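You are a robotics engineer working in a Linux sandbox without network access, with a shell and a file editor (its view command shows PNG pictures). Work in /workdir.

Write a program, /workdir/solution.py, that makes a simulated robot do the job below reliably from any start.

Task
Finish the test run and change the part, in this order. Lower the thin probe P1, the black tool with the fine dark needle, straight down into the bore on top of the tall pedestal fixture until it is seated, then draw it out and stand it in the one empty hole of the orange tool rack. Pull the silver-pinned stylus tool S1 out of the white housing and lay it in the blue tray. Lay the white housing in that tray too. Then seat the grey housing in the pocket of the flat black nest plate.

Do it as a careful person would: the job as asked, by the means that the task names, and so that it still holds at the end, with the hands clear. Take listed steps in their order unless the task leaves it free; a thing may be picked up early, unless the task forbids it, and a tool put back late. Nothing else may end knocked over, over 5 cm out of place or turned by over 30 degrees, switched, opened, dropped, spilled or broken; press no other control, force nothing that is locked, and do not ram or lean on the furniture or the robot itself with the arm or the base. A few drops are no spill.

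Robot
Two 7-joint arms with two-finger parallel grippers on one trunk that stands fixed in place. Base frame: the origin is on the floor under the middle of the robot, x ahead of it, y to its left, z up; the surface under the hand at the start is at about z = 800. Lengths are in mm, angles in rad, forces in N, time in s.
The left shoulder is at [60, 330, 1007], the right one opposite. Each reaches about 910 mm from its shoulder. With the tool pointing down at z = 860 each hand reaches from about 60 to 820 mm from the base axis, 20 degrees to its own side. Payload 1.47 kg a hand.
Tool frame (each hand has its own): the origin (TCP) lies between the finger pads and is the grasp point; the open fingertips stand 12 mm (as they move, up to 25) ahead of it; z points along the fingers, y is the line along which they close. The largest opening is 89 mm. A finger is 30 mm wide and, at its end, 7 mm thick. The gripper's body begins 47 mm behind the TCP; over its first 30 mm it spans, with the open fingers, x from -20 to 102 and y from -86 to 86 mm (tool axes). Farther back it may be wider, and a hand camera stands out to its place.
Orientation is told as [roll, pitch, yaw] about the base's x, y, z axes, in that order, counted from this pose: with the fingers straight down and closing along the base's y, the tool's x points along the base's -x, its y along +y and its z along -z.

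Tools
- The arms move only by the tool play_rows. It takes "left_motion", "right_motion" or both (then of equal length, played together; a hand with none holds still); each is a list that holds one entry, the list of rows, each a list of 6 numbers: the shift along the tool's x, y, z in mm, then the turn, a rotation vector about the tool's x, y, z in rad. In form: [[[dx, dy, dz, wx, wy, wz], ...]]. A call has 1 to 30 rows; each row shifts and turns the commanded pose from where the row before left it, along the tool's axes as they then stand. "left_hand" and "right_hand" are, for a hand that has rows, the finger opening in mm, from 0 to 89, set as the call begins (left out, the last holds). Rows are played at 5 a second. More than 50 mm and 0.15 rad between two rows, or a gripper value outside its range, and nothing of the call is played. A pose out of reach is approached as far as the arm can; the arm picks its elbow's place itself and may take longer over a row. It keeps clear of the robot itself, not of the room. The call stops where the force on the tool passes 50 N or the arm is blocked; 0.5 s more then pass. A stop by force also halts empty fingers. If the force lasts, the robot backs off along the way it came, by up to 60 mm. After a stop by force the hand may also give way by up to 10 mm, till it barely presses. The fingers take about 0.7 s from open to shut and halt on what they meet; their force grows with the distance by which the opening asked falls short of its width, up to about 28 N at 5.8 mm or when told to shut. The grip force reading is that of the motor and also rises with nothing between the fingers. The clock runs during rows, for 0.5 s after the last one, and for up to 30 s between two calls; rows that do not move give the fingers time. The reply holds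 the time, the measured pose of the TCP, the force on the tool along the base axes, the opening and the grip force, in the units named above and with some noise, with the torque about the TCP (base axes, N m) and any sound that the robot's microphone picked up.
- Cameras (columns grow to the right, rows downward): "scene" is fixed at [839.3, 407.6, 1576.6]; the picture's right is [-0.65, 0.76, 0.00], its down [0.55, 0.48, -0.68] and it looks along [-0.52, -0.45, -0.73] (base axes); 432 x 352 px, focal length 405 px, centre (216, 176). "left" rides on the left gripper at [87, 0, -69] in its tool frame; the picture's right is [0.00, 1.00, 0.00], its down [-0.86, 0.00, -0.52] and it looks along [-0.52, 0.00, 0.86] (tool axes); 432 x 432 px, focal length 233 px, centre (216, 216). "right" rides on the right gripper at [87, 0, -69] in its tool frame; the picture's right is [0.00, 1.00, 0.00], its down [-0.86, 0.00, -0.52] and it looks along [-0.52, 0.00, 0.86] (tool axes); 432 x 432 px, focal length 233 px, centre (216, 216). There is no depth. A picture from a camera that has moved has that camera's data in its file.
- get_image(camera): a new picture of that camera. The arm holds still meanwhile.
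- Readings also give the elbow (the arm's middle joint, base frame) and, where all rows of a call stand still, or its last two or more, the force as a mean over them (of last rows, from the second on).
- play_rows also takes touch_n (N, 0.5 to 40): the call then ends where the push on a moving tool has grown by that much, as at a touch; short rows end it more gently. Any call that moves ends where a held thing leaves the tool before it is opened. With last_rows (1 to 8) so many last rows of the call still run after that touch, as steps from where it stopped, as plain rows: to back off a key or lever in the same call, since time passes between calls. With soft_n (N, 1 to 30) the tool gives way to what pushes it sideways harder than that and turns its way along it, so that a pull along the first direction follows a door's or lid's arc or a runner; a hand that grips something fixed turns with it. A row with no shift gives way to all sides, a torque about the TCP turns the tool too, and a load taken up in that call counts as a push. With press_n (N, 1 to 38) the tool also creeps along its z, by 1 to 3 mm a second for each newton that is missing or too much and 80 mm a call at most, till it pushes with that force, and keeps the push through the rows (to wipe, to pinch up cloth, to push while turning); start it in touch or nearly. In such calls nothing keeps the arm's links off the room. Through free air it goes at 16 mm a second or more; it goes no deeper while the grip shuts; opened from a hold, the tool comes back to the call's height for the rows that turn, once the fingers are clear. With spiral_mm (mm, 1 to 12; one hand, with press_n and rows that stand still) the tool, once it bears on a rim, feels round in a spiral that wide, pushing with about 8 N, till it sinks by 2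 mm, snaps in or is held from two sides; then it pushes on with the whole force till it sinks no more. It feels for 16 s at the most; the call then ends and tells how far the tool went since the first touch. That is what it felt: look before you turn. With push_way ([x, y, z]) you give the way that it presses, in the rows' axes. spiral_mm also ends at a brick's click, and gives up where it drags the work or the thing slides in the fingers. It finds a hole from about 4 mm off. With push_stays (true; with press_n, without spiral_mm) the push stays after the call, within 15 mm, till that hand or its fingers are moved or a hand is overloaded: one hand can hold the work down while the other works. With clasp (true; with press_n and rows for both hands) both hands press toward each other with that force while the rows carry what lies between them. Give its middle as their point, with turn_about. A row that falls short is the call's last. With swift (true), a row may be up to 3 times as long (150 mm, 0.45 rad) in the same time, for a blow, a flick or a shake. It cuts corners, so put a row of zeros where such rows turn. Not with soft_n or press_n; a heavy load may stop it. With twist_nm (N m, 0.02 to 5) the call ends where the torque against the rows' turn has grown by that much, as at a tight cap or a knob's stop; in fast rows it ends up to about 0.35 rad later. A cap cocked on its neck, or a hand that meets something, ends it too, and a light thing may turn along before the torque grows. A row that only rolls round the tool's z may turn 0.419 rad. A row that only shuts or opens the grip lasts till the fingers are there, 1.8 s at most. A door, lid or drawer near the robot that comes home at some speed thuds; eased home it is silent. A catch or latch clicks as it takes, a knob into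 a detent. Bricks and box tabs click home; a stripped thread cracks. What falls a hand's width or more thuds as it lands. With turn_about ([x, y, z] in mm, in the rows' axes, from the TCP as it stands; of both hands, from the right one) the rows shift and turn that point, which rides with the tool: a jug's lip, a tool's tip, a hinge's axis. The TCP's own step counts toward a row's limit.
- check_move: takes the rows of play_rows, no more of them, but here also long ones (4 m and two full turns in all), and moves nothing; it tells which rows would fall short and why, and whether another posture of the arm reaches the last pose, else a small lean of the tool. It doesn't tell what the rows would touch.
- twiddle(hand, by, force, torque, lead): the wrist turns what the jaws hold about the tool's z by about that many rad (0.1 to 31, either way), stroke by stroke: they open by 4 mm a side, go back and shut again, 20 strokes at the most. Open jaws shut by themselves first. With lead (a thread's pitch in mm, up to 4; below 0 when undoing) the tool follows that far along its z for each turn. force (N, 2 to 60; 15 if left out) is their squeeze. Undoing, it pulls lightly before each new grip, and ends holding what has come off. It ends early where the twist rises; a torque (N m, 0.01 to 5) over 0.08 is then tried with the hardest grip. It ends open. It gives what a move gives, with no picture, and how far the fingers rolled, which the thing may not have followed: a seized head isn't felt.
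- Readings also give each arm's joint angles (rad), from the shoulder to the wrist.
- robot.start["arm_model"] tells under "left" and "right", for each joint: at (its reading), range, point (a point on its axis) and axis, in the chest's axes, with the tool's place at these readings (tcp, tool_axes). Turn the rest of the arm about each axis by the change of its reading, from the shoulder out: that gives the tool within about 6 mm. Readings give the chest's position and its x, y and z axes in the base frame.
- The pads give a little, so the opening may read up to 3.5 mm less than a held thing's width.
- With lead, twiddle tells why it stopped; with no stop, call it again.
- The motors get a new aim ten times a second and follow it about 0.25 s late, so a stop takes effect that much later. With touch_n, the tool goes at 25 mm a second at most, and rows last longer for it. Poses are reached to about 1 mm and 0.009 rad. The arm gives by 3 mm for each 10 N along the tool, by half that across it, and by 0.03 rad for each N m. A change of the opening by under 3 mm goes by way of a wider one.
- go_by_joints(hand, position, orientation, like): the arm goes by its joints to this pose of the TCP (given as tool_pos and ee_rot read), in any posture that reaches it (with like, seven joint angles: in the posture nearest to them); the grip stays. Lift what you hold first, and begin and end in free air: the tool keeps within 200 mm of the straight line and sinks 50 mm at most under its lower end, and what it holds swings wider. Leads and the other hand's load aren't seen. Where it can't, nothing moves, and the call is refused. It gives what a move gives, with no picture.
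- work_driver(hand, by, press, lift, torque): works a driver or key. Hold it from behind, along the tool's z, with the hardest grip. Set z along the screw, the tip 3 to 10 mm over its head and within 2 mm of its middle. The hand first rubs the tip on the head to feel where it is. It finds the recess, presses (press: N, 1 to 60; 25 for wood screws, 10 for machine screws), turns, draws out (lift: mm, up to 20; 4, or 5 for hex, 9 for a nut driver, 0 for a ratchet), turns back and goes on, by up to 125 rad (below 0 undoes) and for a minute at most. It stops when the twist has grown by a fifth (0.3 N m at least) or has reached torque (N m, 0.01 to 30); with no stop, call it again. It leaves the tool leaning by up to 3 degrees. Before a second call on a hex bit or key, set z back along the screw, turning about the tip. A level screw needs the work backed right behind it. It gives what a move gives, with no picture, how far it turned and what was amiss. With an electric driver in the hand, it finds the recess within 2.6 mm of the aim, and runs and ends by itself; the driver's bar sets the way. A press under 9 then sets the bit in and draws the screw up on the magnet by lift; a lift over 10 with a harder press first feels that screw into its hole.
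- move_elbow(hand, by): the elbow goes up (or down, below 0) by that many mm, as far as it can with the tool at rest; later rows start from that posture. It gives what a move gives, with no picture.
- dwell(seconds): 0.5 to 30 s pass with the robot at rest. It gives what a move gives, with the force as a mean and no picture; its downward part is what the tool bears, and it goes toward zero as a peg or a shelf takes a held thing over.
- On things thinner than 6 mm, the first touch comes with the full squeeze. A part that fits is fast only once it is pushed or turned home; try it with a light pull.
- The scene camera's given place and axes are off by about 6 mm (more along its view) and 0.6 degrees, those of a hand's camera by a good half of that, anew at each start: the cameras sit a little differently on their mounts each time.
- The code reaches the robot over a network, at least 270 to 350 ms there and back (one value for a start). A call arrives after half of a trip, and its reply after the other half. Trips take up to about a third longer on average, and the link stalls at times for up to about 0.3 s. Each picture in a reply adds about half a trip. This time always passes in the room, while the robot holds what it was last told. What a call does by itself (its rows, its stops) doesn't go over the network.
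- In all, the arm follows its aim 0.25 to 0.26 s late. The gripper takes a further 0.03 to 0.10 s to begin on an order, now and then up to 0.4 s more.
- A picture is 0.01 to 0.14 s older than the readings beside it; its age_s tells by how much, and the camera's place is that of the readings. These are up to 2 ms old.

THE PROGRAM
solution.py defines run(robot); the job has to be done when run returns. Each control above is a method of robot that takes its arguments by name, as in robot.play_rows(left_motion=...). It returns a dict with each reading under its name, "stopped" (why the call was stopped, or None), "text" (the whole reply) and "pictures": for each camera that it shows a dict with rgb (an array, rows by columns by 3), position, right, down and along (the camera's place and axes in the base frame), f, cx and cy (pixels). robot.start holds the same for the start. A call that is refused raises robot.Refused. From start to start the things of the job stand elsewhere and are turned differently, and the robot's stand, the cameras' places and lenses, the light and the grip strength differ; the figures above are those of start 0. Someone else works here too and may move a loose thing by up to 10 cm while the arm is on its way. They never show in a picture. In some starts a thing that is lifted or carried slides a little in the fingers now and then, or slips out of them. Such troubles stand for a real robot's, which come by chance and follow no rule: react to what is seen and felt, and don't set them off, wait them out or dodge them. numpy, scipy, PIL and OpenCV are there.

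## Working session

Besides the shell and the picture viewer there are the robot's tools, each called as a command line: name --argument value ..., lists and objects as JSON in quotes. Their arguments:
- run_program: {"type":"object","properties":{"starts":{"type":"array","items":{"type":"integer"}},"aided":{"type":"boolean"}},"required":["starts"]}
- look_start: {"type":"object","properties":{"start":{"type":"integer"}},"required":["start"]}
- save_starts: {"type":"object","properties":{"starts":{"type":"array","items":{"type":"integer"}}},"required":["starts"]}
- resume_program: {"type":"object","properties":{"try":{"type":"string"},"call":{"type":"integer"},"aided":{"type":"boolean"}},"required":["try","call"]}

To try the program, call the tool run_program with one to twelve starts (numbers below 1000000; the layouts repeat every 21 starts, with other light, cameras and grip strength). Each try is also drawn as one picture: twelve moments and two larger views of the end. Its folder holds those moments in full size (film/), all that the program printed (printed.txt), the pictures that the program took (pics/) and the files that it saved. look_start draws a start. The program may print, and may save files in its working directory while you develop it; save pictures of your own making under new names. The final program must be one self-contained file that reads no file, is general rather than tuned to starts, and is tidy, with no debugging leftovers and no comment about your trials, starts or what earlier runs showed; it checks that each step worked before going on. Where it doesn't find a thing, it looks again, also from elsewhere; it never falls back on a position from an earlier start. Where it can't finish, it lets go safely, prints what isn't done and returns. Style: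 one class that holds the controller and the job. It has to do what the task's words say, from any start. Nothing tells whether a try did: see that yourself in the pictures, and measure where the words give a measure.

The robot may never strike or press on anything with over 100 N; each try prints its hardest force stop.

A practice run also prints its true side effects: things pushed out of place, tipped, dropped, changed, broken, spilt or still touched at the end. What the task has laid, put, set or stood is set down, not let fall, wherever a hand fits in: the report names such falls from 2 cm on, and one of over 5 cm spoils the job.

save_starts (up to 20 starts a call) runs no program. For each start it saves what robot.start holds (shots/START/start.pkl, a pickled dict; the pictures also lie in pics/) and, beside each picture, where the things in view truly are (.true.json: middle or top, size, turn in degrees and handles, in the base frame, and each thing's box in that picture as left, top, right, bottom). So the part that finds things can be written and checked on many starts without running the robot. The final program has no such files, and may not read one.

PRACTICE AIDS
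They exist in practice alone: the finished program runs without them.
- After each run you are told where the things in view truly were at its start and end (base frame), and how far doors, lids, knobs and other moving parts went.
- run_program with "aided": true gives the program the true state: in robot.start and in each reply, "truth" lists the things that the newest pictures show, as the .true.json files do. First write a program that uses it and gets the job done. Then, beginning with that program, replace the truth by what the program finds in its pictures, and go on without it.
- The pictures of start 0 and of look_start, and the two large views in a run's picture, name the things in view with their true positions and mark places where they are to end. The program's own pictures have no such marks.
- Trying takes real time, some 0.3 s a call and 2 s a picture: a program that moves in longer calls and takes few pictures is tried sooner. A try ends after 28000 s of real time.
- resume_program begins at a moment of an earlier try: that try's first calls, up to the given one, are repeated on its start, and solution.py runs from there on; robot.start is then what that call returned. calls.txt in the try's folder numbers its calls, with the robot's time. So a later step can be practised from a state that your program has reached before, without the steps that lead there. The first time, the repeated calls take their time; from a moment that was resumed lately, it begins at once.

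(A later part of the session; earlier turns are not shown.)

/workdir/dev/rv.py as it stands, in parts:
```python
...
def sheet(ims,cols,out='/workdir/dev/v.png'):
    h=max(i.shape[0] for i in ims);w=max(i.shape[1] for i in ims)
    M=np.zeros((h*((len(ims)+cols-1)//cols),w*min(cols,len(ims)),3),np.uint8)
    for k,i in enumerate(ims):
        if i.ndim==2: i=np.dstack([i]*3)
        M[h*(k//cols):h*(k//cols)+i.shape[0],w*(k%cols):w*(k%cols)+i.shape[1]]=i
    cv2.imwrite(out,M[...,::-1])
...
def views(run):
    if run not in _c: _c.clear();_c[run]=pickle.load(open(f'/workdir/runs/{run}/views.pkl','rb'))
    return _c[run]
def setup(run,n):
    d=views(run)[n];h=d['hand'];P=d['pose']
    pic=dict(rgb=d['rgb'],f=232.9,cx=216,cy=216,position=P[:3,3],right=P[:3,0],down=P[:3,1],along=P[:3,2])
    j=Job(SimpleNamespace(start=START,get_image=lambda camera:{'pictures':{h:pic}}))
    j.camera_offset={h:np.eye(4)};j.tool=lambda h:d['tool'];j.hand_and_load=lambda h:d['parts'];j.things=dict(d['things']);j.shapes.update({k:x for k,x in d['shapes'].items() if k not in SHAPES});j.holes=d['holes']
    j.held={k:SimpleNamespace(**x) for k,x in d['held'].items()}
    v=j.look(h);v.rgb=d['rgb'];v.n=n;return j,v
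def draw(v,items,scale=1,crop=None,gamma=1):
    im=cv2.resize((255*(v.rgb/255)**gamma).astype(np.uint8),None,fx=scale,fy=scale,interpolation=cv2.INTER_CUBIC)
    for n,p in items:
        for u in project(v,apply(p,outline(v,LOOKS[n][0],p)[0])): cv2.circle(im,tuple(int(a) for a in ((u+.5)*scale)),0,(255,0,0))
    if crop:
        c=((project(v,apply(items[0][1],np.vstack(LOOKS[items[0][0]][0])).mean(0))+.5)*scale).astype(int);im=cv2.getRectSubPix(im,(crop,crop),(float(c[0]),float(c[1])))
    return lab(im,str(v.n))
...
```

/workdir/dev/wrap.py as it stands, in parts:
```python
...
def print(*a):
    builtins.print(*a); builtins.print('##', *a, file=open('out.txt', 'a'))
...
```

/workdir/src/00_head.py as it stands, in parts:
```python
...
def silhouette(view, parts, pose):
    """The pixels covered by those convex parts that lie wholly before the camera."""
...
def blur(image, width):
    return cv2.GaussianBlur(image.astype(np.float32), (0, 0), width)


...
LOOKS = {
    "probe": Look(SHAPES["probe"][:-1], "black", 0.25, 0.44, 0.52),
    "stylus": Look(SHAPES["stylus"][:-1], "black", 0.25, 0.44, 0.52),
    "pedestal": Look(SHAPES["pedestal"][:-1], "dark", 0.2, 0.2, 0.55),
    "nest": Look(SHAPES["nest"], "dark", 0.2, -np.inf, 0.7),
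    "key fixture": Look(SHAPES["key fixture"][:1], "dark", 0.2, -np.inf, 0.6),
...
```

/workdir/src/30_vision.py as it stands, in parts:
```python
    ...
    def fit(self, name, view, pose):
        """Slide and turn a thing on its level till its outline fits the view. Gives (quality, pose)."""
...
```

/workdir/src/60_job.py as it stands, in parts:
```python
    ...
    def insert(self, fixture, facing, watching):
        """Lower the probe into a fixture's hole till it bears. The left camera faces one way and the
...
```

```bash
cd /workdir && cat src/50_handle.py src/60_job.py
```

```text
    # ---- Taking and putting

    @staticmethod
    def neck_grips(hands, sides=(1, -1), leans=(0, 20, 35), rolls=(0, 18, -18)):
        """Grips on a lying tool's neck. Side 1 has the camera over the pin; the hand leans over the head."""
        return [Grip(hand, shift(-11.5 * side, 0, fingertip(NECK) - 8) @ turn("y", side * (90 - lean))
                     @ turn("z", roll + face) @ shift(z=-16.5), 26, 0, NECK)
                for roll, lean, hand, side, face in product(rolls, leans, hands, sides, (0, 180))]

    @staticmethod
    def cone_grips(name, hands, angles, depth):
        """Light grips on the points of a tool's cones, with these angles between the fingers and the pin."""
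        span = CONE_SPAN[name]
        return [Grip(hand, shift(-6 * np.sin(np.radians(2 * angle)), 0, fingertip(span) - depth)
                     @ turn("y", angle) @ turn("z", face), span + 14, span - 2.6, span)
                for angle, hand, face in product(angles, hands, (0, 180))]

    @staticmethod
    def housing_grips(hands, leans, yaws=(90, -90)):
        """Grips on a housing's ends (yaw 90 or -90) or its sides, with the fingertips clear of the nest's rim."""
        grips = []
        for lean, hand, yaw in product(leans, hands, yaws):
            width = 62 if yaw % 180 else 40
            over = 4 + 15 * abs(np.sin(np.radians(lean)))
            grasp = shift(z=fingertip(width)) @ turn("y", -lean) @ shift(z=over) @ turn("x", 180) @ turn("z", yaw)
            grips.append(Grip(hand, grasp, width + 14, 0, width))
        return grips

    def any_grips(self, name):
        if name in HOUSINGS:
            return self.housing_grips(HANDS, (0, 15, -15, 28, -28), (90, -90, 0, 180))
        return self.neck_grips(HANDS) + self.cone_grips(name, HANDS, (90, -90, 55, -55, 125, -125, 155, -155), 7)

    def grip_pose(self, name, grip):
        """The hand's pose for a grip, with the fingertips just clear of what the thing rests on."""
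        pose = self.things[name] @ inv(grip.grasp)
        reach = min(lowest(hand_parts(opening), pose) for opening in (grip.opening, grip.width))
        return shift(z=np.clip(lowest(SHAPES[name], self.things[name]) + 2 - reach, 0, 7)) @ pose

    def can_grip(self, name, grip):
        pose, parts = self.grip_pose(name, grip), hand_parts(grip.opening)
        if pose[2, 2] > -0.55 or lowest(parts, pose) < TABLE + 1:
            return False
        if sum(hand == grip.hand and apart(pose, failed) < 5 and askew(pose, failed) < 6
               for hand, failed in self.failed_grips) > 1:
            return False
        return (all(self.clearance(parts, shift(z=height) @ pose, [name]) > 1.5 for height in (0, 20, 45))
                and self.posture(grip.hand, pose) is not None)

    def hover(self, hand, goal, name, opening=None):
        """Go over a goal and look at a thing there; False if it had to be looked for elsewhere."""
        self.travel(hand, self.raised(hand, shift(z=60) @ goal @ shift(x=-30)), opening)
        if self.confirm(name, self.look(hand)):
            return True
        self.find(name)
        return False

    def close_on(self, name, pose, grip):
        """Shut the fingers on a thing at this pose; they centre it and turn it square."""
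        hand = grip.hand
        self.fingers(hand, grip.squeeze)
        if not -1.7 < self.state[hand + "_width"] - grip.width < 2.5:
            raise RuntimeError(f"the {name} is not in the {hand} hand")
        grasp = inv(self.tool(hand)) @ pose
        across = max(np.vstack([grasp[:3, :3].T, -grasp[:3, :3].T]), key=lambda axis: axis[1])
        grasp = shift(y=-grasp[1, 3]) @ about(grasp[:3, 3], spin(np.cross(across, (0, 1, 0)))) @ grasp
        self.things.pop(name, None)
        self.held[hand] = SimpleNamespace(name=name, grasp=grasp, squeeze=grip.squeeze, width=grip.width,
                                          makeshift=False)

    def pick(self, name, grips):
        """Take a thing by the first of these grips that fits. Gives the hand, or None if no grip fits."""
        for _ in range(4):
            before = self.where(name)
            grip = next((grip for grip in grips if self.can_grip(name, grip)), None)
            if grip is None:
                return None
            self.failed_grips.append((grip.hand, self.grip_pose(name, grip)))
            if (self.hover(grip.hand, self.grip_pose(name, grip), name, grip.opening)
                    and apart(before, self.things[name]) < 7 and askew(before, self.things[name]) < 8):
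                break
        else:
            raise RuntimeError(f"the {name} is not seen from over it")
        hand, goal = grip.hand, self.grip_pose(name, grip)
        try:
            self.line(hand, self.raised(hand, shift(z=60) @ goal, TABLE), 15)
            if not (self.line(hand, shift(z=26) @ goal, 5, touch_n=5) and self.sink(hand, goal, (4, 10, 10), step=2.5)):
                if apart(self.tool(hand), goal) > 4:
                    raise RuntimeError(f"the {hand} hand met something on its way to the {name}")
            self.settle(hand, goal)
            self.close_on(name, self.things[name], grip)
        except RuntimeError:
            self.fingers(hand, grip.opening)
            raise
        self.failed_grips.pop()
        self.move_by(hand, (0, 0, 40 if standing(before) else 12), 4)
        return hand

    def fetch(self, name, grips):
        """Get a thing into a hand by one of these grips, moving it to a clear spot first if none fits."""
        for hand, load in self.held.items():
            if load.name == name:
                return hand
        for _ in range(3):
            hand = self.pick(name, grips)
            if hand:
                return hand
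            hand = self.pick(name, self.any_grips(name))
            if not hand:
                break
            self.held[hand].makeshift = True
            self.put_aside(hand)
        raise RuntimeError(f"no grip fits the {name}")

    def release(self, hand):
        load = self.held.pop(hand)
        self.things[load.name] = self.tool(hand) @ load.grasp
        self.fingers(hand, max(load.width + 6, 26))

    def put(self, hand, places, holder=None):
        """Set the held thing down at the first of these places in reach (in the holder's frame, if any)."""
        load = self.held[hand]
        for _ in range(3):
            origin = self.where(holder) if holder else np.eye(4)
            goals = [place @ inv(load.grasp) for place in places]
            goal = next((goal for goal in goals if goal[2, 2] < -0.6
                         and self.clearance(self.hand_and_load(hand), origin @ goal, [holder, "stylus"]) > 2
                         and self.posture(hand, origin @ goal) is not None), None)
            if goal is None:
                raise RuntimeError(f"no place for the {load.name} is in reach")
            if not holder:
                self.travel(hand, shift(z=50) @ goal)
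                break
            if self.hover(hand, origin @ goal, holder):
                goal = self.things[holder] @ goal
                break
        else:
            raise RuntimeError(f"the {holder} is not seen from over it")
        self.line(hand, self.raised(hand, shift(z=50) @ goal, TABLE), 15)
        if self.line(hand, shift(z=20) @ goal, 5, touch_n=4):
            self.sink(hand, goal, (8, 5, 3, 5, 8), step=1.2)
        self.release(hand)
        if load.name in PIN_TIP:
            pivot, pin = self.things[load.name][:3, 3], self.things[load.name][:3, 2]
            self.things[load.name] = (shift(*pivot[:2], TABLE + self.ground(load.name, pivot) + HEAD / 2)
                                      @ turn("z", heading(pin)) @ turn("y", 90))
        else:
            self.things[load.name] = goal @ load.grasp
        self.move_by(hand, (0, 0, 25), 5)

    def put_aside(self, hand):
        spot = self.clear_spot()
        places = [spot @ turn("z", yaw) for yaw in (90, 45, 0, -45, -90, 135, -135, 180)]
        if self.held[hand].name in PIN_TIP:
            places = [place @ shift(-20, 0, HEAD / 2 + max(2, 55 * np.sin(np.radians(dip)) - 9))
                      @ turn("y", 90 + dip) @ turn("z", face)
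                      for dip, place, face in product((0, 15, -20, 40), places[:6], (0, 180))]
        self.put(hand, places)

    # ---- The probe

    def hand_over(self):
        """Pass the probe from the right hand, which has its neck, to the left, which takes its head."""
        offer, grasp = turn("z", -70) @ turn("y", 125), self.held["right"].grasp
        giving = min((offer @ turn("z", face) @ inv(grasp) for face in (0, 180)), key=lambda pose: pose[2, 2])
        taking = offer @ turn("z", 180) @ inv(HEAD_GRIP.grasp)
        hands = np.vstack([apply(pose, fill(hand_parts(56), 20)) for pose in (giving, taking, taking @ shift(z=-80))])
        spot = self.clear_spot(lambda spot: self.lift_needed(apply(spot, hands)))
        spot = shift(z=self.lift_needed(apply(spot, hands))) @ spot
        self.travel("right", spot @ giving)
        self.travel("left", spot @ taking @ shift(z=-80), HEAD_GRIP.opening, company=True)
        goal = shift(*(self.tool("right") @ grasp)[:3, 3]) @ taking
        try:
            self.line("left", goal @ shift(z=-32), 15)
            self.settle("left", goal @ shift(z=-32), 1.5)
            if self.line("left", goal @ shift(z=-2), 3, touch_n=4):
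                self.settle("left", goal, 1)
            self.close_on("probe", goal @ HEAD_GRIP.grasp, HEAD_GRIP)
            del self.held["right"]
        finally:
            empty = "right" if "left" in self.held else "left"
            self.fingers(empty, 56)
            self.line(empty, self.tool(empty) @ shift(z=-70), 12)

    def hold_probe(self):
        """Get the probe into the left hand, with its needle ahead of the fingers."""
        if not self.held and standing(self.where("probe")):
            self.pick("probe", [HEAD_GRIP._replace(grasp=HEAD_GRIP.grasp @ turn("z", face)) for face in (0, 180)])
        if "left" not in self.held:
            self.fetch("probe", self.neck_grips(["right"], sides=[1], leans=[0]))
            self.hand_over()

    def sight_needle(self, fixture, mouth):
        """Measure the needle against a hole's mouth with both cameras. Gives the mouth's place."""
        views = [self.look("left"), self.look("right")]
        qualities, middles = zip(*[self.mouth(fixture, view, mouth, 6) for view in views])
        if min(qualities) < 0.5 or norm(middles[0] - middles[1]) > 4:
            raise RuntimeError(f"the {fixture}'s hole is not seen")
        views[1].pose = shift(*(middles[0] - middles[1])) @ views[1].pose
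        load, tool = self.held["left"], self.tool("left")
        load.grasp = inv(tool) @ self.needle(views, tool @ load.grasp)
        return middles[0]

    def insert(self, fixture, facing, watching):
        """Lower the probe into a fixture's hole till it bears. The left camera faces one way and the
        right one watches from about a right angle to that. Gives the depth of the needle's tip."""
        def poised(height):
            upright = shift(*mouth) @ shift(z=height + PIN_TIP["probe"]) @ turn("z", facing + 90) @ turn("x", 180)
            return upright @ inv(self.held["left"].grasp)

        self.hold_probe()
        mouth = apply(self.where(fixture), self.holes[fixture])
        self.travel("left", poised(32))
        if not self.confirm(fixture, self.look("left")):
            self.find(fixture)
            mouth = apply(self.things[fixture], self.holes[fixture])
            self.travel("left", poised(32))
        mouth = apply(self.things[fixture], self.holes[fixture])
        swing = watching - heading(mouth - self.shoulder["right"])
        roll = np.copysign(90, watching - facing) - swing
        self.travel("right", self.aim("right", mouth + (0, 0, 20), 185, 48, swing, roll, 15), 0, company=True)
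        mouth = self.sight_needle(fixture, mouth)
        for _ in range(3):
            self.line("left", poised(11), 2.5, touch_n=3)
            mouth = self.sight_needle(fixture, mouth)
            tip = apply(self.held["left"].grasp, (0, 0, PIN_TIP["probe"]))
            if self.sink("left", poised(0), (4, 4), tip) and self.settle("left", poised(2.5), 0.6, tip):
                self.sink("left", poised(0), (4, 4, 7, 7, 7, 7, 7), tip)
            depth = mouth[2] - apply(self.tool("left"), tip)[2]
            if depth > 5:
                break
            self.move_by("left", (0, 0, 8), 2)
        return depth

    def draw_out(self, depth):
        self.move_by("left", (0, 0, max(depth, 0) + 18), 3)

    # ---- The steps of the job

    def learn_bench(self):
        views = self.survey()
        self.things = {}
        quality, pose = best((quality * self.mouth("pedestal", view, apply(pose, BORE), 8)[0], pose)
                             for quality, pose, view in self.candidates("pedestal", views))
        if quality > 0.4:
            self.things["pedestal"] = pose
        self.where("pedestal")
        for hand in reversed(HANDS):
            correction = self.calibrate(hand)
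            for view in views:
                view.pose = view.pose @ correction if view.hand == hand else view.pose
        nested = []
        for quality, pose, view in self.candidates("white housing", views):
            pose = self.fit("white housing", view, shift(z=POCKET_FLOOR) @ pose)[1]
            nested.append((quality * self.fit("nest", view, shift(z=-POCKET_FLOOR) @ pose)[0], pose))
        quality, pose = best(nested)
        if quality < 0.4:
            raise RuntimeError("the white housing is not seen in the nest plate")
        self.things["nest"] = pose @ shift(z=-POCKET_FLOOR)
        for closer, yaw in product((False, True), (0, 180)):
            self.things["white housing"] = pose @ turn("z", yaw)
            if self.stands_in("stylus", "white housing", [self.overlook(pose[:3, 3], 220, 42)] if closer else views):
                break
        for name in ("rack", "tray", "key fixture", "grey housing", "probe"):
            for quality, pose, view in self.candidates(name, views)[:1]:
                if quality > SURE_MATCH:
                    self.note(name, pose, view)
            if name != "key fixture":
                self.where(name)

    def test_run(self):
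        self.clicked = False
        depth = self.insert("pedestal", 15, 95)
        seated = 20 < depth < 39 and (self.clicked or depth > 31)
        if seated:
            self.read(self.robot.dwell(seconds=1))
        if seated and apart(self.held["left"].grasp, HEAD_GRIP.grasp) > 4:
            self.release("left")
            self.settle("left", self.things["probe"] @ inv(HEAD_GRIP.grasp))
            self.close_on("probe", self.things["probe"], HEAD_GRIP)
        with suppress(RuntimeError):
            self.draw_out(depth)
        if not seated:
            raise RuntimeError("the probe did not go home in the bore")

    def rack_probe(self):
        depth = self.insert("rack", 135, 45)
        if not 24 < depth < 40:
            self.draw_out(depth)
            raise RuntimeError("the probe did not go into the rack's hole")
        self.release("left")
        self.fingers("left", HEAD_GRIP.opening)
        self.move_by("left", (0, 0, 55), 8)
        if not self.stands_in("probe", "rack", [self.look("left"), self.look("right")]):
            self.lost["probe"] = self.things.pop("probe")
            raise RuntimeError("the probe is not seen standing in the rack")

    def check_in_tray(self, name):
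        view = self.overlook(self.things[name][:3, 3], 200)
        if not (self.confirm("tray", view) and self.confirm(name, view)):
            self.find(name)
        corners = apply(inv(self.things["tray"]) @ self.things[name], np.vstack(SHAPES[name]))
        if (np.abs(corners[:, :2]) > (84, 34)).any():
            raise RuntimeError(f"the {name} does not lie in the tray")

    def lay_stylus(self):
        if not self.held and standing(self.where("stylus")):
            self.pick("stylus", self.cone_grips("stylus", HANDS, (50, -50), 11))
        hand = self.fetch("stylus", self.neck_grips(["right"]))
        self.put(hand, [turn("z", end) @ shift(-61, 0, TRAY_FLOOR + HEAD / 2 + dip / 4) @ turn("y", 90 + dip)
                        @ turn("z", face) for dip in ([15] if self.held[hand].squeeze else [0])
                        for end, face in product((0, 180), repeat=2)], "tray")
        self.check_in_tray("stylus")

    def lay_white_housing(self):
        hand = self.fetch("white housing", self.housing_grips(["right"], (8, 16, 25)))
        free_end = -np.sign((inv(self.where("tray")) @ self.where("stylus"))[0, 3])
        self.put(hand, [shift(37 * free_end, 0, TRAY_FLOOR) @ turn("z", yaw) for yaw in (0, 180)], "tray")
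        self.check_in_tray("white housing")

    def over_pocket(self, margin):
        corners = apply(inv(self.where("nest")) @ self.where("grey housing"), SHAPES["grey housing"][0])
        return (np.abs(corners[:, :2]) < np.add(POCKET, margin)).all()

    def press_home(self):
        """Press the grey housing with the shut fingers' edge, and slide it till its height says it is down."""
        def fingers_on(pose):
            azimuth = heading(pose[:3, 3] - self.shoulder["right"])
            return shift(*pose[:2, 3], level) @ turn("z", azimuth) @ turn("y", 166) @ shift(-15, 0, -fingertip(0))

        def seated():
            return abs(lowest(hand_parts(0), self.tool("right")) - level) < 0.45

        level = TABLE + POCKET_FLOOR + HOUSING_DECK
        self.hover("right", fingers_on(self.things["nest"]), "grey housing", 0)
        if not self.over_pocket(10):
            raise RuntimeError("the grey housing is not over the pocket")
        goal = fingers_on(self.things["grey housing"])
        self.travel("right", self.raised("right", goal), 0)
        self.line("right", shift(z=14) @ goal, 12)
        if self.sink("right", goal, (5, 4, 8)):
            raise RuntimeError("the grey housing is not felt")
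        homeward = (self.things["nest"] - self.things["grey housing"])[:3, 3] * (1, 1, 0)
        sweeps = [length * self.things["nest"][:3, axis] for axis in (1, 0, 1, 0) for length in (5, -10, 5)]
        for way in [homeward] + sweeps:
            if not seated():
                self.move_by("right", way, 1.2, press_n=3, push_way=(-self.tool("right")[2, :3]).tolist())
        home = seated()
        self.move_by("right", (0, 0, 10), 3)
        self.line("right", self.raised("right", goal @ shift(x=-30)), 20)
        if not home:
            raise RuntimeError("the grey housing does not go down into the pocket")

    def seat_grey_housing(self):
        pockets = [shift(z=POCKET_FLOOR) @ turn("z", yaw) for yaw in (0, 180)]
        grips = [grip for pocket, grip in product(pockets, self.housing_grips(["right"], (8, 16, 25)))
                 if self.stretch("right", self.where("nest") @ pocket @ inv(grip.grasp)) < 622]
        self.put(self.fetch("grey housing", grips), pockets, "nest")
        self.press_home()
        if not self.confirm("grey housing", self.look("right")):
            self.find("grey housing")
        if not self.over_pocket(8):
            raise RuntimeError("the grey housing is not in the pocket")

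    def attempt(self, title, step):
        """Try a step again and again; every third time it begins afresh, with empty hands."""
        for count in range(ATTEMPTS):
            try:
                for hand, load in list(self.held.items()):
                    if load.makeshift or (count and count % 3 == 0):
                        self.put_aside(hand)
                step()
                return True
            except (RuntimeError, self.robot.Refused) as trouble:
                print(f"While {title}: {trouble}")
        return False

    def run(self):
        steps = [("finding the things on the bench", self.learn_bench),
                 ("seating probe P1 in the pedestal's bore", self.test_run),
                 ("standing P1 in the rack", self.rack_probe),
                 ("laying stylus S1 in the tray", self.lay_stylus),
                 ("laying the white housing in the tray", self.lay_white_housing),
                 ("seating the grey housing in the nest plate", self.seat_grey_housing)]
        while steps and self.attempt(*steps[0]):
            del steps[0]
        for hand in HANDS:
            with suppress(RuntimeError, self.robot.Refused):
                if hand in self.held:
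                    self.put_aside(hand)
            with suppress(RuntimeError, self.robot.Refused):
                self.park(hand)
        print("Not done: " + "; ".join(title for title, _ in steps) if steps else "The job is done.")


def run(robot):
    Job(robot).run()
```

```bash
cd /workdir && cat dev/wrap.py dev/rv.py dev/s.sh dev/exp_head.py; dev/s.sh 029; ls runs/029_start9 runs/029_start9/film
```

```text
# ---------------- development wrapper ----------------
import builtins, pickle, time, traceback
np.set_printoptions(suppress=True, precision=2, linewidth=200)
def print(*a):
    builtins.print(*a); builtins.print('##', *a, file=open('out.txt', 'a'))
def _f(v):
    if isinstance(v, np.ndarray) and v.shape == (4, 4):
        return '<%.1f %.1f %.1f|x%.1f z%.0f t%.1f>' % (*v[:3, 3], heading(v[:3, 0]), heading(v[:3, 2]), np.degrees(np.arccos(np.clip(-v[2, 2], -1, 1))))
    if isinstance(v, np.ndarray): return str(v.round(1))
    if isinstance(v, SimpleNamespace): return 'view%d' % getattr(v, 'n', -1)
    if isinstance(v, (float, np.floating)): return '%.2f' % v
    if isinstance(v, (list, tuple)): return '[' + ' '.join(_f(x) for x in v[:5 if isinstance(v, tuple) else 2]) + ']'
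    return str(v)[:60]
_depth = [0]; _views = []
def _log(*a): builtins.print(' ' * _depth[0], *a, file=open('out.txt', 'a'))
def _wrap(name, enter):
    f = getattr(Job, name)
    def g(self, *a, **k):
        head = '%s(%s)' % (name, ' '.join(_f(x) for x in a if not (isinstance(x, list) and x and isinstance(x[0], (Grip, np.ndarray)))))
        if enter: _log('%.0f' % self.state['time'], head)
        _depth[0] += 1
        try: r = f(self, *a, **k)
        except Exception as e:
            _depth[0] -= 1; _log('!', name, str(e)[:150]); raise
        _depth[0] -= 1
        extra = ''
        if name == 'insert': extra = 'click %s' % self.clicked
        if name == 'move_by':
            if 'press_n' not in k: return r
            extra = 'low %.2f' % lowest(hand_parts(0), self.tool('right'))
        if name == 'sink':
            pt = a[3] if len(a) > 3 else (0, 0, 0); head = 'sink'; extra = 'err %s F %s low %.2f' % (_f(apply(self.tool(a[0]), pt) - apply(a[1], pt)), self.state[a[0] + '_contact_force'], lowest(self.hand_and_load(a[0]), self.tool(a[0])))
        if name in ('line', 'settle'):
            head = name
            if r and (name == 'line' and apart(self.tool(a[0]), a[1]) < 5): return r
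            extra = 'err %s %.1f F %s' % (_f((self.tool(a[0]) - a[1])[:3, 3]), askew(self.tool(a[0]), a[1]), self.state[a[0] + '_contact_force'])
        if name in ('glide', 'swing') and r: return r
        if name == 'close_on': h = a[2].hand; extra = 'w %s f %s G %s' % (self.state[h + '_width'], self.state[h + '_finger_force'], _f(self.held[h].grasp)); head = 'close_on(%s %s %s)' % (a[0], h, _f(self.tool(h)))
        if name == 'sight_needle': extra = 'G ' + _f(self.held['left'].grasp) + ' tip ' + _f(apply(self.tool('left') @ self.held['left'].grasp, (0, 0, 55)) - r)
        if name in ('confirm', 'stands_in'): extra = _f(self._q) + ' ' + _f(self.things.get(a[0]))
        if not enter or r is not None: _log('%.0f' % self.state['time'], head if not enter else name, '->', _f(r), extra)
        return r
    setattr(Job, name, g)
for _n in 'find pick put put_aside hand_over insert learn_bench test_run rack_probe lay_stylus lay_white_housing seat_grey_housing press_home survey'.split(): _wrap(_n, True)
for _n in 'confirm stands_in candidates close_on sight_needle calibrate line move_by sink settle glide swing'.split(): _wrap(_n, False)
_look, _fit = Job.look, Job.fit
def look(self, hand):
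    box_ = {}; robot = self.robot
    self.robot = SimpleNamespace(get_image=lambda camera: box_.setdefault('r', robot.get_image(camera=camera)))
    try: v = _look(self, hand)
    finally: self.robot = robot
    v.n = len(_views); self._q = 0.0
    _views.append(dict(hand=hand, rgb=box_['r']['pictures'][hand]['rgb'], pose=v.pose, tool=self.tool(hand), parts=self.hand_and_load(hand), things=dict(self.things), shapes=dict(self.shapes), holes=dict(self.holes),
                       held={h: dict(vars(l)) for h, l in self.held.items()}, time=self.state['time'], truth=box_['r'].get('truth')))
    return v
def fit(self, *a, **k):
    r = _fit(self, *a, **k); self._q = max(self._q, r[0]); return r
Job.look, Job.fit = look, fit
def run(robot):
    t = time.time(); c = time.process_time()
    try: Job(robot).run()
    except Exception: print(traceback.format_exc())
    finally: pickle.dump(_views, open('views.pkl', 'wb')); _log('real %.0f cpu %.0f views %d' % (time.time() - t, time.process_time() - c, len(_views)))
import sys,glob,pickle,time,os
sys.path.insert(0,'/workdir/dev')
exec(''.join(open(f).read() for f in sorted(glob.glob('/workdir/src/*.py'))))
np.set_printoptions(suppress=True,precision=2,linewidth=220)
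def sheet(ims,cols,out='/workdir/dev/v.png'):
    h=max(i.shape[0] for i in ims);w=max(i.shape[1] for i in ims)
    M=np.zeros((h*((len(ims)+cols-1)//cols),w*min(cols,len(ims)),3),np.uint8)
    for k,i in enumerate(ims):
        if i.ndim==2: i=np.dstack([i]*3)
        M[h*(k//cols):h*(k//cols)+i.shape[0],w*(k%cols):w*(k%cols)+i.shape[1]]=i
    cv2.imwrite(out,M[...,::-1])
def lab(im,t):
    im=np.ascontiguousarray(im).copy();cv2.putText(im,t,(2,12),0,.42,(255,255,0),1);return im
START=pickle.load(open('/workdir/shots/0/start.pkl','rb'))
_c={}
def views(run):
    if run not in _c: _c.clear();_c[run]=pickle.load(open(f'/workdir/runs/{run}/views.pkl','rb'))
    return _c[run]
def setup(run,n):
    d=views(run)[n];h=d['hand'];P=d['pose']
    pic=dict(rgb=d['rgb'],f=232.9,cx=216,cy=216,position=P[:3,3],right=P[:3,0],down=P[:3,1],along=P[:3,2])
    j=Job(SimpleNamespace(start=START,get_image=lambda camera:{'pictures':{h:pic}}))
    j.camera_offset={h:np.eye(4)};j.tool=lambda h:d['tool'];j.hand_and_load=lambda h:d['parts'];j.things=dict(d['things']);j.shapes.update({k:x for k,x in d['shapes'].items() if k not in SHAPES});j.holes=d['holes']
    j.held={k:SimpleNamespace(**x) for k,x in d['held'].items()}
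    v=j.look(h);v.rgb=d['rgb'];v.n=n;return j,v
def draw(v,items,scale=1,crop=None,gamma=1):
    im=cv2.resize((255*(v.rgb/255)**gamma).astype(np.uint8),None,fx=scale,fy=scale,interpolation=cv2.INTER_CUBIC)
    for n,p in items:
        for u in project(v,apply(p,outline(v,LOOKS[n][0],p)[0])): cv2.circle(im,tuple(int(a) for a in ((u+.5)*scale)),0,(255,0,0))
    if crop:
        c=((project(v,apply(items[0][1],np.vstack(LOOKS[items[0][0]][0])).mean(0))+.5)*scale).astype(int);im=cv2.getRectSubPix(im,(crop,crop),(float(c[0]),float(c[1])))
    return lab(im,str(v.n))
def F(v): return '<%.1f %.1f %.1f|x%.1f z%.0f t%.1f>' % (*v[:3, 3], heading(v[:3, 0]), heading(v[:3, 2]), np.degrees(np.arccos(np.clip(-v[2, 2], -1, 1))))
if __name__=='__main__':
    sheet([lab(views(a.split(':')[0])[int(n)]['rgb'],a.split(':')[0]+' '+n) for a in sys.argv[1:] for n in a.split(':')[1].split(',')],4)
#!/bin/sh
cd /workdir/runs; n=${1:-$(ls | tail -1 | cut -c1-3)}
for d in ${n}_*; do echo "== $d $(tail -1 $d/out.txt 2>/dev/null)"; cut -c1-170 $d/printed.txt | uniq -c; done
import pickle
np.set_printoptions(suppress=True, precision=1, linewidth=200)
def begin(robot,s):
    S=pickle.load(open(f'/workdir/shots/{s}/start.pkl','rb'))
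    j=Job(SimpleNamespace(start=S));j.robot=robot;j.state.update(robot.start);f=open('out.txt','w');j.n=0
    def T(tag,h='right',name='thin probe tool',cams=None):
        t=[]
        for c in cams or [h]:
            r=robot.get_image(camera=c);t+=r['truth'];cv2.imwrite(f'x{j.n}.png',r['pictures'][c]['rgb'][...,::-1]);j.n+=1
        x=[x for x in t if x['name']==name][:1]
        print(tag,j.state['time'],j.tool(h)[:3,3],'w',j.state[h+'_width'],j.state[h+'_finger_force'],*[([b for a,b in x.items() if a not in('box','size','handles','name')],apply(inv(j.tool(h)),x['centre'])) for x in x],file=f);f.flush()
        return x
    return j,T,f
== 029_start11  real 570 cpu 40 views 41
      1 The job is done.
== 029_start12  real 621 cpu 41 views 47
      1 While seating the grey housing in the nest plate: the grey housing slipped out of the fingers
      1 While seating the grey housing in the nest plate: the grey housing is not felt
      1 The job is done.
== 029_start13  real 776 cpu 57 views 62
      1 While seating probe P1 in the pedestal's bore: the probe is not in the right hand
      1 While standing P1 in the rack: the probe slipped out of the fingers
      2 While laying the white housing in the tray: the white housing slipped out of the fingers
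      2 While seating the grey housing in the nest plate: the grey housing slipped out of the fingers
      1 The job is done.
== 029_start7  real 793 cpu 74 views 67
      1 While seating probe P1 in the pedestal's bore: the probe is not in the right hand
      1 While laying stylus S1 in the tray: the stylus slipped out of the fingers
      1 While laying stylus S1 in the tray: the stylus is not seen from over it
      1 While laying the white housing in the tray: the white housing slipped out of the fingers
      1 While seating the grey housing in the nest plate: the grey housing slipped out of the fingers
      1 The job is done.
== 029_start8  real 644 cpu 46 views 46
      1 While seating probe P1 in the pedestal's bore: the probe slipped out of the fingers
      1 While seating probe P1 in the pedestal's bore: the probe is not in the right hand
      1 The job is done.
== 029_start9  real 472 cpu 54 views 32
      1 While seating probe P1 in the pedestal's bore: the probe slipped out of the fingers
      1 While standing P1 in the rack: the probe slipped out of the fingers
      9 While standing P1 in the rack: no grip fits the probe
      1 Not done: standing P1 in the rack; laying stylus S1 in the tray; laying the white housing in the tray; seating the grey housing in the nest plate
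runs/029_start9:
calls.txt
film
film.png
out.txt
pics
printed.txt
solution.py
views.pkl

runs/029_start9/film:
00_0s.png
01_18s.png
02_41s.png
03_59s.png
04_76s.png
05_99s.png
06_142s.png
07_187s.png
08_222s.png
09_264s.png
10_332s.png
11_390s.png
```

```bash
cd /workdir && sed -n '/rack_probe/,$p' runs/029_start9/out.txt | head -40 | cut -c1-220; python dev/rv.py 029_start9:28,29,30,31
```

```text
 356 rack_probe()
  356 insert(rack 135 45)
   ! glide the probe slipped out of the fingers
  ! insert the probe slipped out of the fingers
 ! rack_probe the probe slipped out of the fingers
## While standing P1 in the rack: the probe slipped out of the fingers
 363 rack_probe()
  363 insert(rack 135 45)
   363 find(probe)
    371 candidates(probe [view30]) -> [[0.68 <432.4 160.0 810.0|x-71.1 z-71 t90.0> view30]] 
    378 candidates(probe [view31]) -> [[0.78 <434.2 160.1 810.0|x-72.2 z-72 t90.0> view31]] 
   378 pick(probe)
   378 pick(probe)
  ! insert no grip fits the probe
 ! rack_probe no grip fits the probe
## While standing P1 in the rack: no grip fits the probe
 378 rack_probe()
  378 insert(rack 135 45)
   378 pick(probe)
   378 pick(probe)
  ! insert no grip fits the probe
 ! rack_probe no grip fits the probe
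## While standing P1 in the rack: no grip fits the probe
 378 rack_probe()
  378 insert(rack 135 45)
   378 pick(probe)
   378 pick(probe)
  ! insert no grip fits the probe
 ! rack_probe no grip fits the probe
## While standing P1 in the rack: no grip fits the probe
 378 rack_probe()
  378 insert(rack 135 45)
   378 pick(probe)
   378 pick(probe)
  ! insert no grip fits the probe
 ! rack_probe no grip fits the probe
## While standing P1 in the rack: no grip fits the probe
 378 rack_probe()
  378 insert(rack 135 45)
   378 pick(probe)
```

View /workdir/dev/v.png

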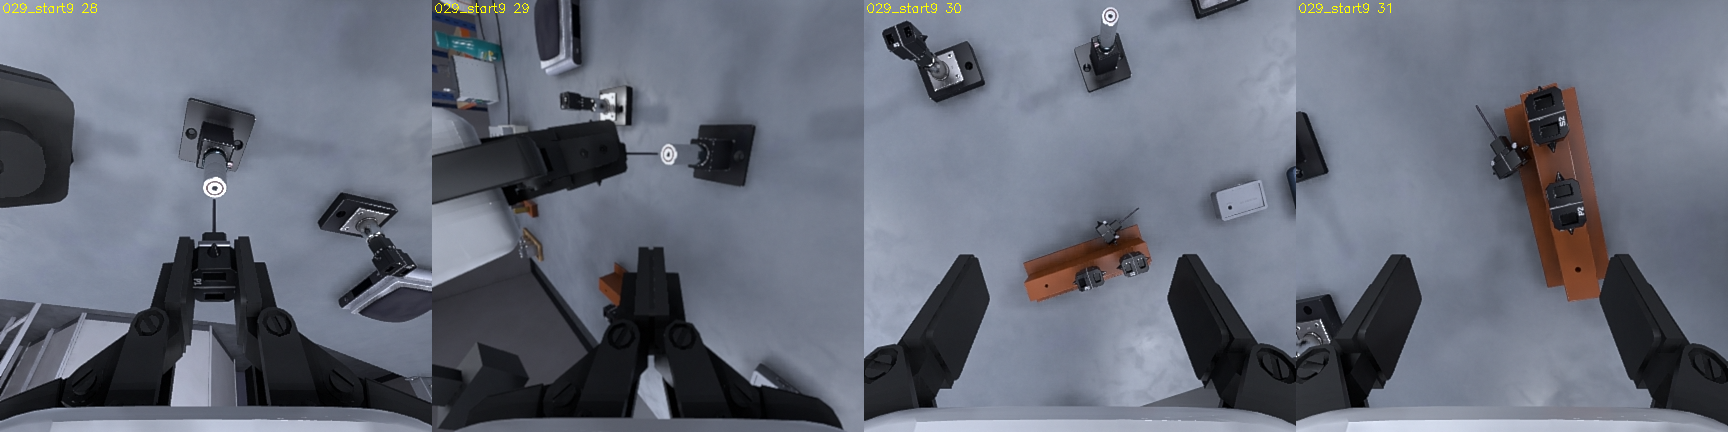

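```bash
cd /workdir && sed -n '/lay_stylus/,/lay_white/p' runs/029_start7/out.txt | cut -c1-200; echo; sed -n '/seat_grey/,$p' runs/029_start12/out.txt | cut -c1-200
```

```text
 326 lay_stylus()
  326 pick(stylus)
   342 confirm(stylus view33) -> True 0.97 <689.1 -144.3 866.5|x-173.7 z6 t0.0>
   351 sink -> True err [0.4 0.1 1.3] F [0.0, -0.5, -0.5] low 825.36
   357 settle -> True err [ 0.4 -0.   0.4] 0.1 F [-0.1, -0.5, 0.5]
   358 close_on(stylus left <675.3 -145.0 870.6|x-173.7 z6 t50.1>) -> None w 39.0 f 5.7 G <-5.7 0.0 13.2|x0.0 z0 t129.9>
  361 pick -> left 
  361 put(left tray)
   ! glide the stylus slipped out of the fingers
  ! put the stylus slipped out of the fingers
 ! lay_stylus the stylus slipped out of the fingers
## While laying stylus S1 in the tray: the stylus slipped out of the fingers
 365 lay_stylus()
  365 find(stylus)
   373 candidates(stylus [view34]) -> [[0.98 <625.5 -174.7 810.0|x2.8 z3 t90.0> view34]] 
   379 candidates(stylus [view35]) -> [[0.89 <625.1 -174.5 810.0|x3.3 z3 t90.0> view35]] 
  379 pick(stylus)
   393 confirm(stylus view36) -> False 0.00 <625.1 -174.5 810.0|x3.3 z3 t90.0>
   393 find(stylus)
    399 candidates(stylus [view37]) -> [[0.97 <625.3 -173.9 810.0|x3.4 z3 t90.0> view37]] 
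    405 candidates(stylus [view38]) -> [[0.88 <625.1 -174.3 810.0|x3.0 z3 t90.0> view38]] 
   413 confirm(stylus view39) -> False 0.00 <625.1 -174.3 810.0|x3.0 z3 t90.0>
   413 find(stylus)
    420 candidates(stylus [view40]) -> [[0.93 <625.3 -173.9 810.0|x3.6 z4 t90.0> view40]] 
    425 candidates(stylus [view41]) -> [[0.87 <625.2 -174.2 810.0|x3.2 z3 t90.0> view41]] 
   429 swing(right <666.6 -183.6 933.5|x171.0 z27 t38.8>) -> False 
   436 confirm(stylus view42) -> False 0.00 <625.2 -174.2 810.0|x3.2 z3 t90.0>
   436 find(stylus)
    445 candidates(stylus [view43]) -> [[0.92 <625.1 -174.1 810.0|x2.5 z2 t90.0> view43]] 
    451 candidates(stylus [view44]) -> [[0.89 <625.1 -174.4 810.0|x3.1 z3 t90.0> view44]] 
   455 swing(right <666.4 -183.8 933.6|x170.9 z27 t38.8>) -> False 
   462 confirm(stylus view45) -> False 0.00 <625.1 -174.4 810.0|x3.1 z3 t90.0>
   462 find(stylus)
    471 candidates(stylus [view46]) -> [[0.93 <625.3 -173.9 810.0|x3.5 z4 t90.0> view46]] 
    476 candidates(stylus [view47]) -> [[0.89 <625.1 -174.6 810.0|x3.9 z4 t90.0> view47]] 
  ! pick the stylus is not seen from over it
 ! lay_stylus the stylus is not seen from over it
## While laying stylus S1 in the tray: the stylus is not seen from over it
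 476 lay_stylus()
  476 pick(stylus)
  476 pick(stylus)
   486 confirm(stylus view48) -> True 0.86 <625.3 -174.1 810.0|x3.9 z4 t90.0>
   495 sink -> True err [-0.   0.6  2.2] F [-0.2, 0.1, -0.4] low 806.98
   501 settle -> True err [0.3 0.8 0.3] 0.3 F [-0.3, -0.4, -0.2]
   502 close_on(stylus right <625.6 -173.2 827.4|x3.9 z30 t0.3>) -> None w 39.2 f 6.4 G <-0.4 0.0 17.4|x180.0 z-0 t90.2>
  504 pick -> right 
  504 put_aside(right)
   504 put(right)
      522 line -> False err [-0.2 -0.2  5.1] 0.1 F [-0.4, -0.1, 0.7]
    522 sink -> False err [ 0.3 -0.  -2.3] F [-0.4, -0.1, 0.7] low 799.64
  525 pick(stylus)
   530 confirm(stylus view49) -> True 0.92 <500.1 -39.7 810.0|x89.0 z89 t90.0>
   540 sink -> True err [0.6 0.6 2. ] F [-0.2, 0.2, -0.2] low 803.93
   541 settle -> True err [-0.1 -0.   0.7] 0.2 F [-0.5, -0.4, -0.3]
   542 close_on(stylus right <500.6 -11.6 827.8|x89.0 z89 t0.4>) -> None w 14.5 f 27.4 G <-28.2 0.0 17.6|x180.0 z0 t90.4>
  544 pick -> right 
  544 put(right tray)
   550 confirm(tray view50) -> True 0.89 <400.0 -229.6 800.0|x89.8 z0 t180.0>
     562 line -> False err [1.  0.6 1.5] 0.0 F [0.7, -0.6, 0.3]
   562 sink -> False err [0.5 0.5 2.1] F [0.7, -0.6, 0.3] low 805.52
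  576 confirm(tray view51) -> True 0.97 <399.8 -230.5 800.0|x90.0 z0 t180.0>
  576 confirm(stylus view51) -> True 0.97 <400.3 -289.7 813.5|x90.2 z90 t90.0>
 576 lay_white_housing()

 411 seat_grey_housing()
  411 pick(grey housing)
   420 confirm(grey housing view37) -> True 0.95 <274.3 25.9 800.0|x14.9 z0 t180.0>
   429 sink -> True err [ 0.9 -0.3  0.4] F [0.3, 0.1, 0.5] low 807.58
   430 settle -> True err [-0.5  0.1  0.2] 0.5 F [-0.2, 0.7, 0.4]
   432 close_on(grey housing right <273.2 28.8 825.7|x-75.2 z-77 t8.1>) -> None w 62.0 f 24.1 G <-0.5 0.0 25.9|x-90.0 z0 t8.1>
  434 pick -> right 
  434 put(right nest)
   ! glide the grey housing slipped out of the fingers
  ! put the grey housing slipped out of the fingers
 ! seat_grey_housing the grey housing slipped out of the fingers
## While seating the grey housing in the nest plate: the grey housing slipped out of the fingers
 440 seat_grey_housing()
  440 pick(grey housing)
   440 find(grey housing)
    446 candidates(grey housing [view38]) -> [[1.00 <578.1 -97.4 800.0|x75.9 z0 t180.0> view38] [0.58 <403.4 -127.7 800.0|x2.7 z0 t180.0> view38]] 
    450 candidates(grey housing [view39]) -> [[0.95 <577.6 -97.0 800.0|x75.4 z0 t180.0> view39] [0.57 <399.9 -127.9 800.0|x-0.3 z0 t180.0> view39]] 
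   458 confirm(grey housing view40) -> True 0.95 <578.0 -96.9 800.0|x75.3 z0 t180.0>
   468 sink -> True err [-1.2  1.   2.4] F [-0.1, -0.2, 0.2] low 809.88
   471 settle -> True err [-0.1 -0.7  0.1] 0.4 F [0.5, 0.4, -0.4]
   473 close_on(grey housing right <574.5 -95.9 826.3|x-15.1 z-14 t8.2>) -> None w 62.3 f 24.0 G <-0.1 0.0 26.6|x-90.0 z-0 t8.2>
  474 pick -> right 
  474 put(right nest)
   478 confirm(nest view41) -> True 0.99 <684.1 -127.7 800.0|x89.6 z0 t180.0>
     491 line -> False err [ 1.5 -0.   2.6] 0.0 F [-0.1, -0.4, 0.3]
   491 sink -> False err [1.1 0.7 1.6] F [-0.1, -0.4, 0.3] low 808.34
  494 press_home()
   497 swing(right <720.1 -116.0 922.2|x-162.0 z18 t14.0>) -> False 
   504 confirm(grey housing view42) -> True 0.95 <684.2 -127.0 807.0|x89.9 z0 t180.0>
   518 sink -> True err [-0.4 -0.3 -0.2] F [0.3, 0.1, 1.9] low 819.42
  ! press_home the grey housing is not felt
 ! seat_grey_housing the grey housing is not felt
## While seating the grey housing in the nest plate: the grey housing is not felt
 518 seat_grey_housing()
  518 pick(grey housing)
   528 confirm(grey housing view43) -> True 0.96 <684.5 -127.3 807.0|x89.7 z0 t180.0>
   538 sink -> True err [ 0.  -0.1  0.5] F [-0.1, 0.1, 0.8] low 815.07
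   538 settle -> True err [ 0.  -0.1  0.5] 0.3 F [-0.1, 0.1, 0.8]
   540 close_on(grey housing right <681.2 -126.8 833.9|x0.0 z0 t8.0>) -> None w 62.0 f 24.2 G <-0.5 0.0 27.1|x-90.0 z-0 t8.0>
  541 pick -> right 
  541 put(right nest)
   545 confirm(nest view44) -> True 0.98 <683.9 -127.4 800.0|x89.6 z0 t180.0>
     558 line -> False err [-0.5 -0.1  8.1] 0.2 F [0.0, -0.5, 1.0]
   558 sink -> False err [-0.3  0.1  0. ] F [0.0, -0.5, 1.0] low 806.95
  562 press_home()
   565 swing(right <719.9 -115.8 922.2|x-162.0 z18 t14.0>) -> False 
   572 confirm(grey housing view45) -> True 0.94 <682.7 -127.4 807.0|x89.4 z-175 t180.0>
     585 line -> False err [-0.5  1.1  3.5] 0.0 F [-0.6, 0.4, 0.2]
   585 sink -> False err [-0.3  0.6  0.3] F [-0.6, 0.4, 0.2] low 819.89
  589 confirm(grey housing view46) -> True 0.96 <682.9 -127.4 807.0|x89.2 z-175 t180.0>
## The job is done.
 real 621 cpu 41 views 47
```

```bash
cd /workdir && sed -n '/test_run/,/hand_over/p' runs/029_start8/out.txt | cut -c1-200 | head -50; grep -h "slipped out" runs/02[239]*/out.txt | grep -v "##" | awk '{print $2, $4}' | grep -v "^insert\|^rack_\|^test_\|^lay_\|^seat_" | sort | uniq -c
```

```text
 100 test_run()
  100 insert(pedestal 15 95)
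   100 pick(probe)
    132 confirm(probe view16) -> True 0.89 <602.9 45.6 810.0|x102.3 z106 t90.0>
    141 sink -> True err [0.8 0.7 1.4] F [0.6, -0.4, -0.4] low 803.39
    142 settle -> True err [-0.1 -0.4  0.2] 0.2 F [0.1, -0.6, 0.0]
    143 close_on(probe right <595.0 72.1 826.9|x106.4 z-164 t0.1>) -> None w 12.9 f 26.6 G <-27.7 0.0 16.9|x0.1 z0 t90.0>
   145 pick -> right 
   145 hand_over()
 ! test_run the probe slipped out of the fingers
## While seating probe P1 in the pedestal's bore: the probe slipped out of the fingers
 152 test_run()
  152 insert(pedestal 15 95)
   152 find(probe)
    ! line stopped in row 1 (right hand): the held thing left the tool; the commanded pose is now the measured one
    161 candidates(probe [view17]) -> [[0.69 <544.8 -11.2 809.0|x67.8 z0 t180.0> view17]] 
    169 candidates(probe [view18]) -> [[0.62 <544.4 -10.5 809.0|x69.3 z0 t180.0> view18]] 
   169 pick(probe)
   169 pick(probe)
    180 confirm(probe view19) -> True 0.70 <549.3 -12.8 809.0|x66.8 z0 t180.0>
    189 sink -> True err [ 0.2 -0.   1.6] F [-0.3, -0.7, -0.3] low 804.63
    190 settle -> True err [ 0.1 -0.2  0.3] 0.4 F [0.3, -0.2, 0.4]
    ! close_on the probe is not in the right hand
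   ! pick the probe is not in the right hand
  ! insert the probe is not in the right hand
 ! test_run the probe is not in the right hand
## While seating probe P1 in the pedestal's bore: the probe is not in the right hand
 193 test_run()
  193 insert(pedestal 15 95)
   193 pick(probe)
   193 pick(probe)
    197 confirm(probe view20) -> True 0.69 <549.4 -13.2 809.0|x69.0 z0 t180.0>
    207 sink -> True err [-0.2 -0.2  1.9] F [0.1, 0.0, 0.5] low 804.87
    209 settle -> True err [-0.4 -0.1 -0. ] 0.2 F [-0.3, -0.8, 0.2]
    210 close_on(probe right <553.7 -3.4 829.2|x-111.0 z-111 t25.1>) -> None w 40.6 f 3.9 G <1.1 0.0 22.8|x-180.0 z-0 t25.1>
   212 pick -> right 
   212 put_aside(right)
    212 put(right)
       233 line -> False err [-0.2 -0.1  7.3] 0.1 F [-0.8, 0.7, -0.1]
     233 sink -> False err [ 0.2  0.4 -0.8] F [-0.8, 0.7, -0.1] low 792.25
   236 pick(probe)
    244 confirm(probe view21) -> True 0.88 <540.4 -38.3 810.0|x90.3 z90 t90.0>
    253 sink -> True err [0.2 0.1 1.7] F [-0.7, -0.3, 0.7] low 803.61
    254 settle -> True err [-0.1 -0.2 -0.2] 0.3 F [-0.6, 0.4, -0.5]
    256 close_on(probe right <540.0 -10.0 826.9|x90.4 z-45 t0.2>) -> None w 12.8 f 27.2 G <-28.2 0.0 17.0|x-0.0 z0 t89.9>
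   258 pick -> right 
   258 hand_over()
      4 glide grey
      8 glide probe
      1 glide stylus
      2 glide white
      5 hand_over probe
      1 line white
      1 move_by white
      1 pick white
      4 put grey
      1 put stylus
      2 put white
```

```bash
cd /workdir && cat > /tmp/a.py <<'E'
import sys; sys.path.insert(0,'/workdir/dev')
from rv import *
ims=[]
for run,n,name in (('029_start7',36,'stylus'),('029_start7',48,'stylus'),('029_start8',18,'probe'),('029_start8',19,'probe')):
    j,v=setup(run,n)
    p=j.things.get(name)
    if p is None: p=views(run)[n+1]['things'][name]
    ims.append(draw(v,[(name,p)]))
    image=blur(v.tones['black'],0.6)
    print(np.quantile(image[silhouette(v,LOOKS[name].parts,p)>0],[.2,.35,.5]), j.fit(name,v,p)[0])
sheet(ims,4)
E
python /tmp/a.py; grep -n "" runs/029_start8/calls.txt | sed -n 1,3p; grep -n " 19[0-3]\.\| 18[89]\." runs/029_start8/calls.txt | cut -c1-250 | head
```

```text
[0.78 0.86 0.94] 0.0
[0.64 0.77 0.83] 0.8643821477890015
[0.26 0.55 0.78] 0.6173734772205353
[0.3  0.57 0.78] 0.7009864735603333
1:1 3.2 s go_by_joints
2:2 4.5 s play_rows
3:3 6.3 s go_by_joints
96:96 189.4 s play_rows
97:97 190.4 s play_rows
98:98 191.6 s play_rows
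99:99 192.8 s play_rows
```

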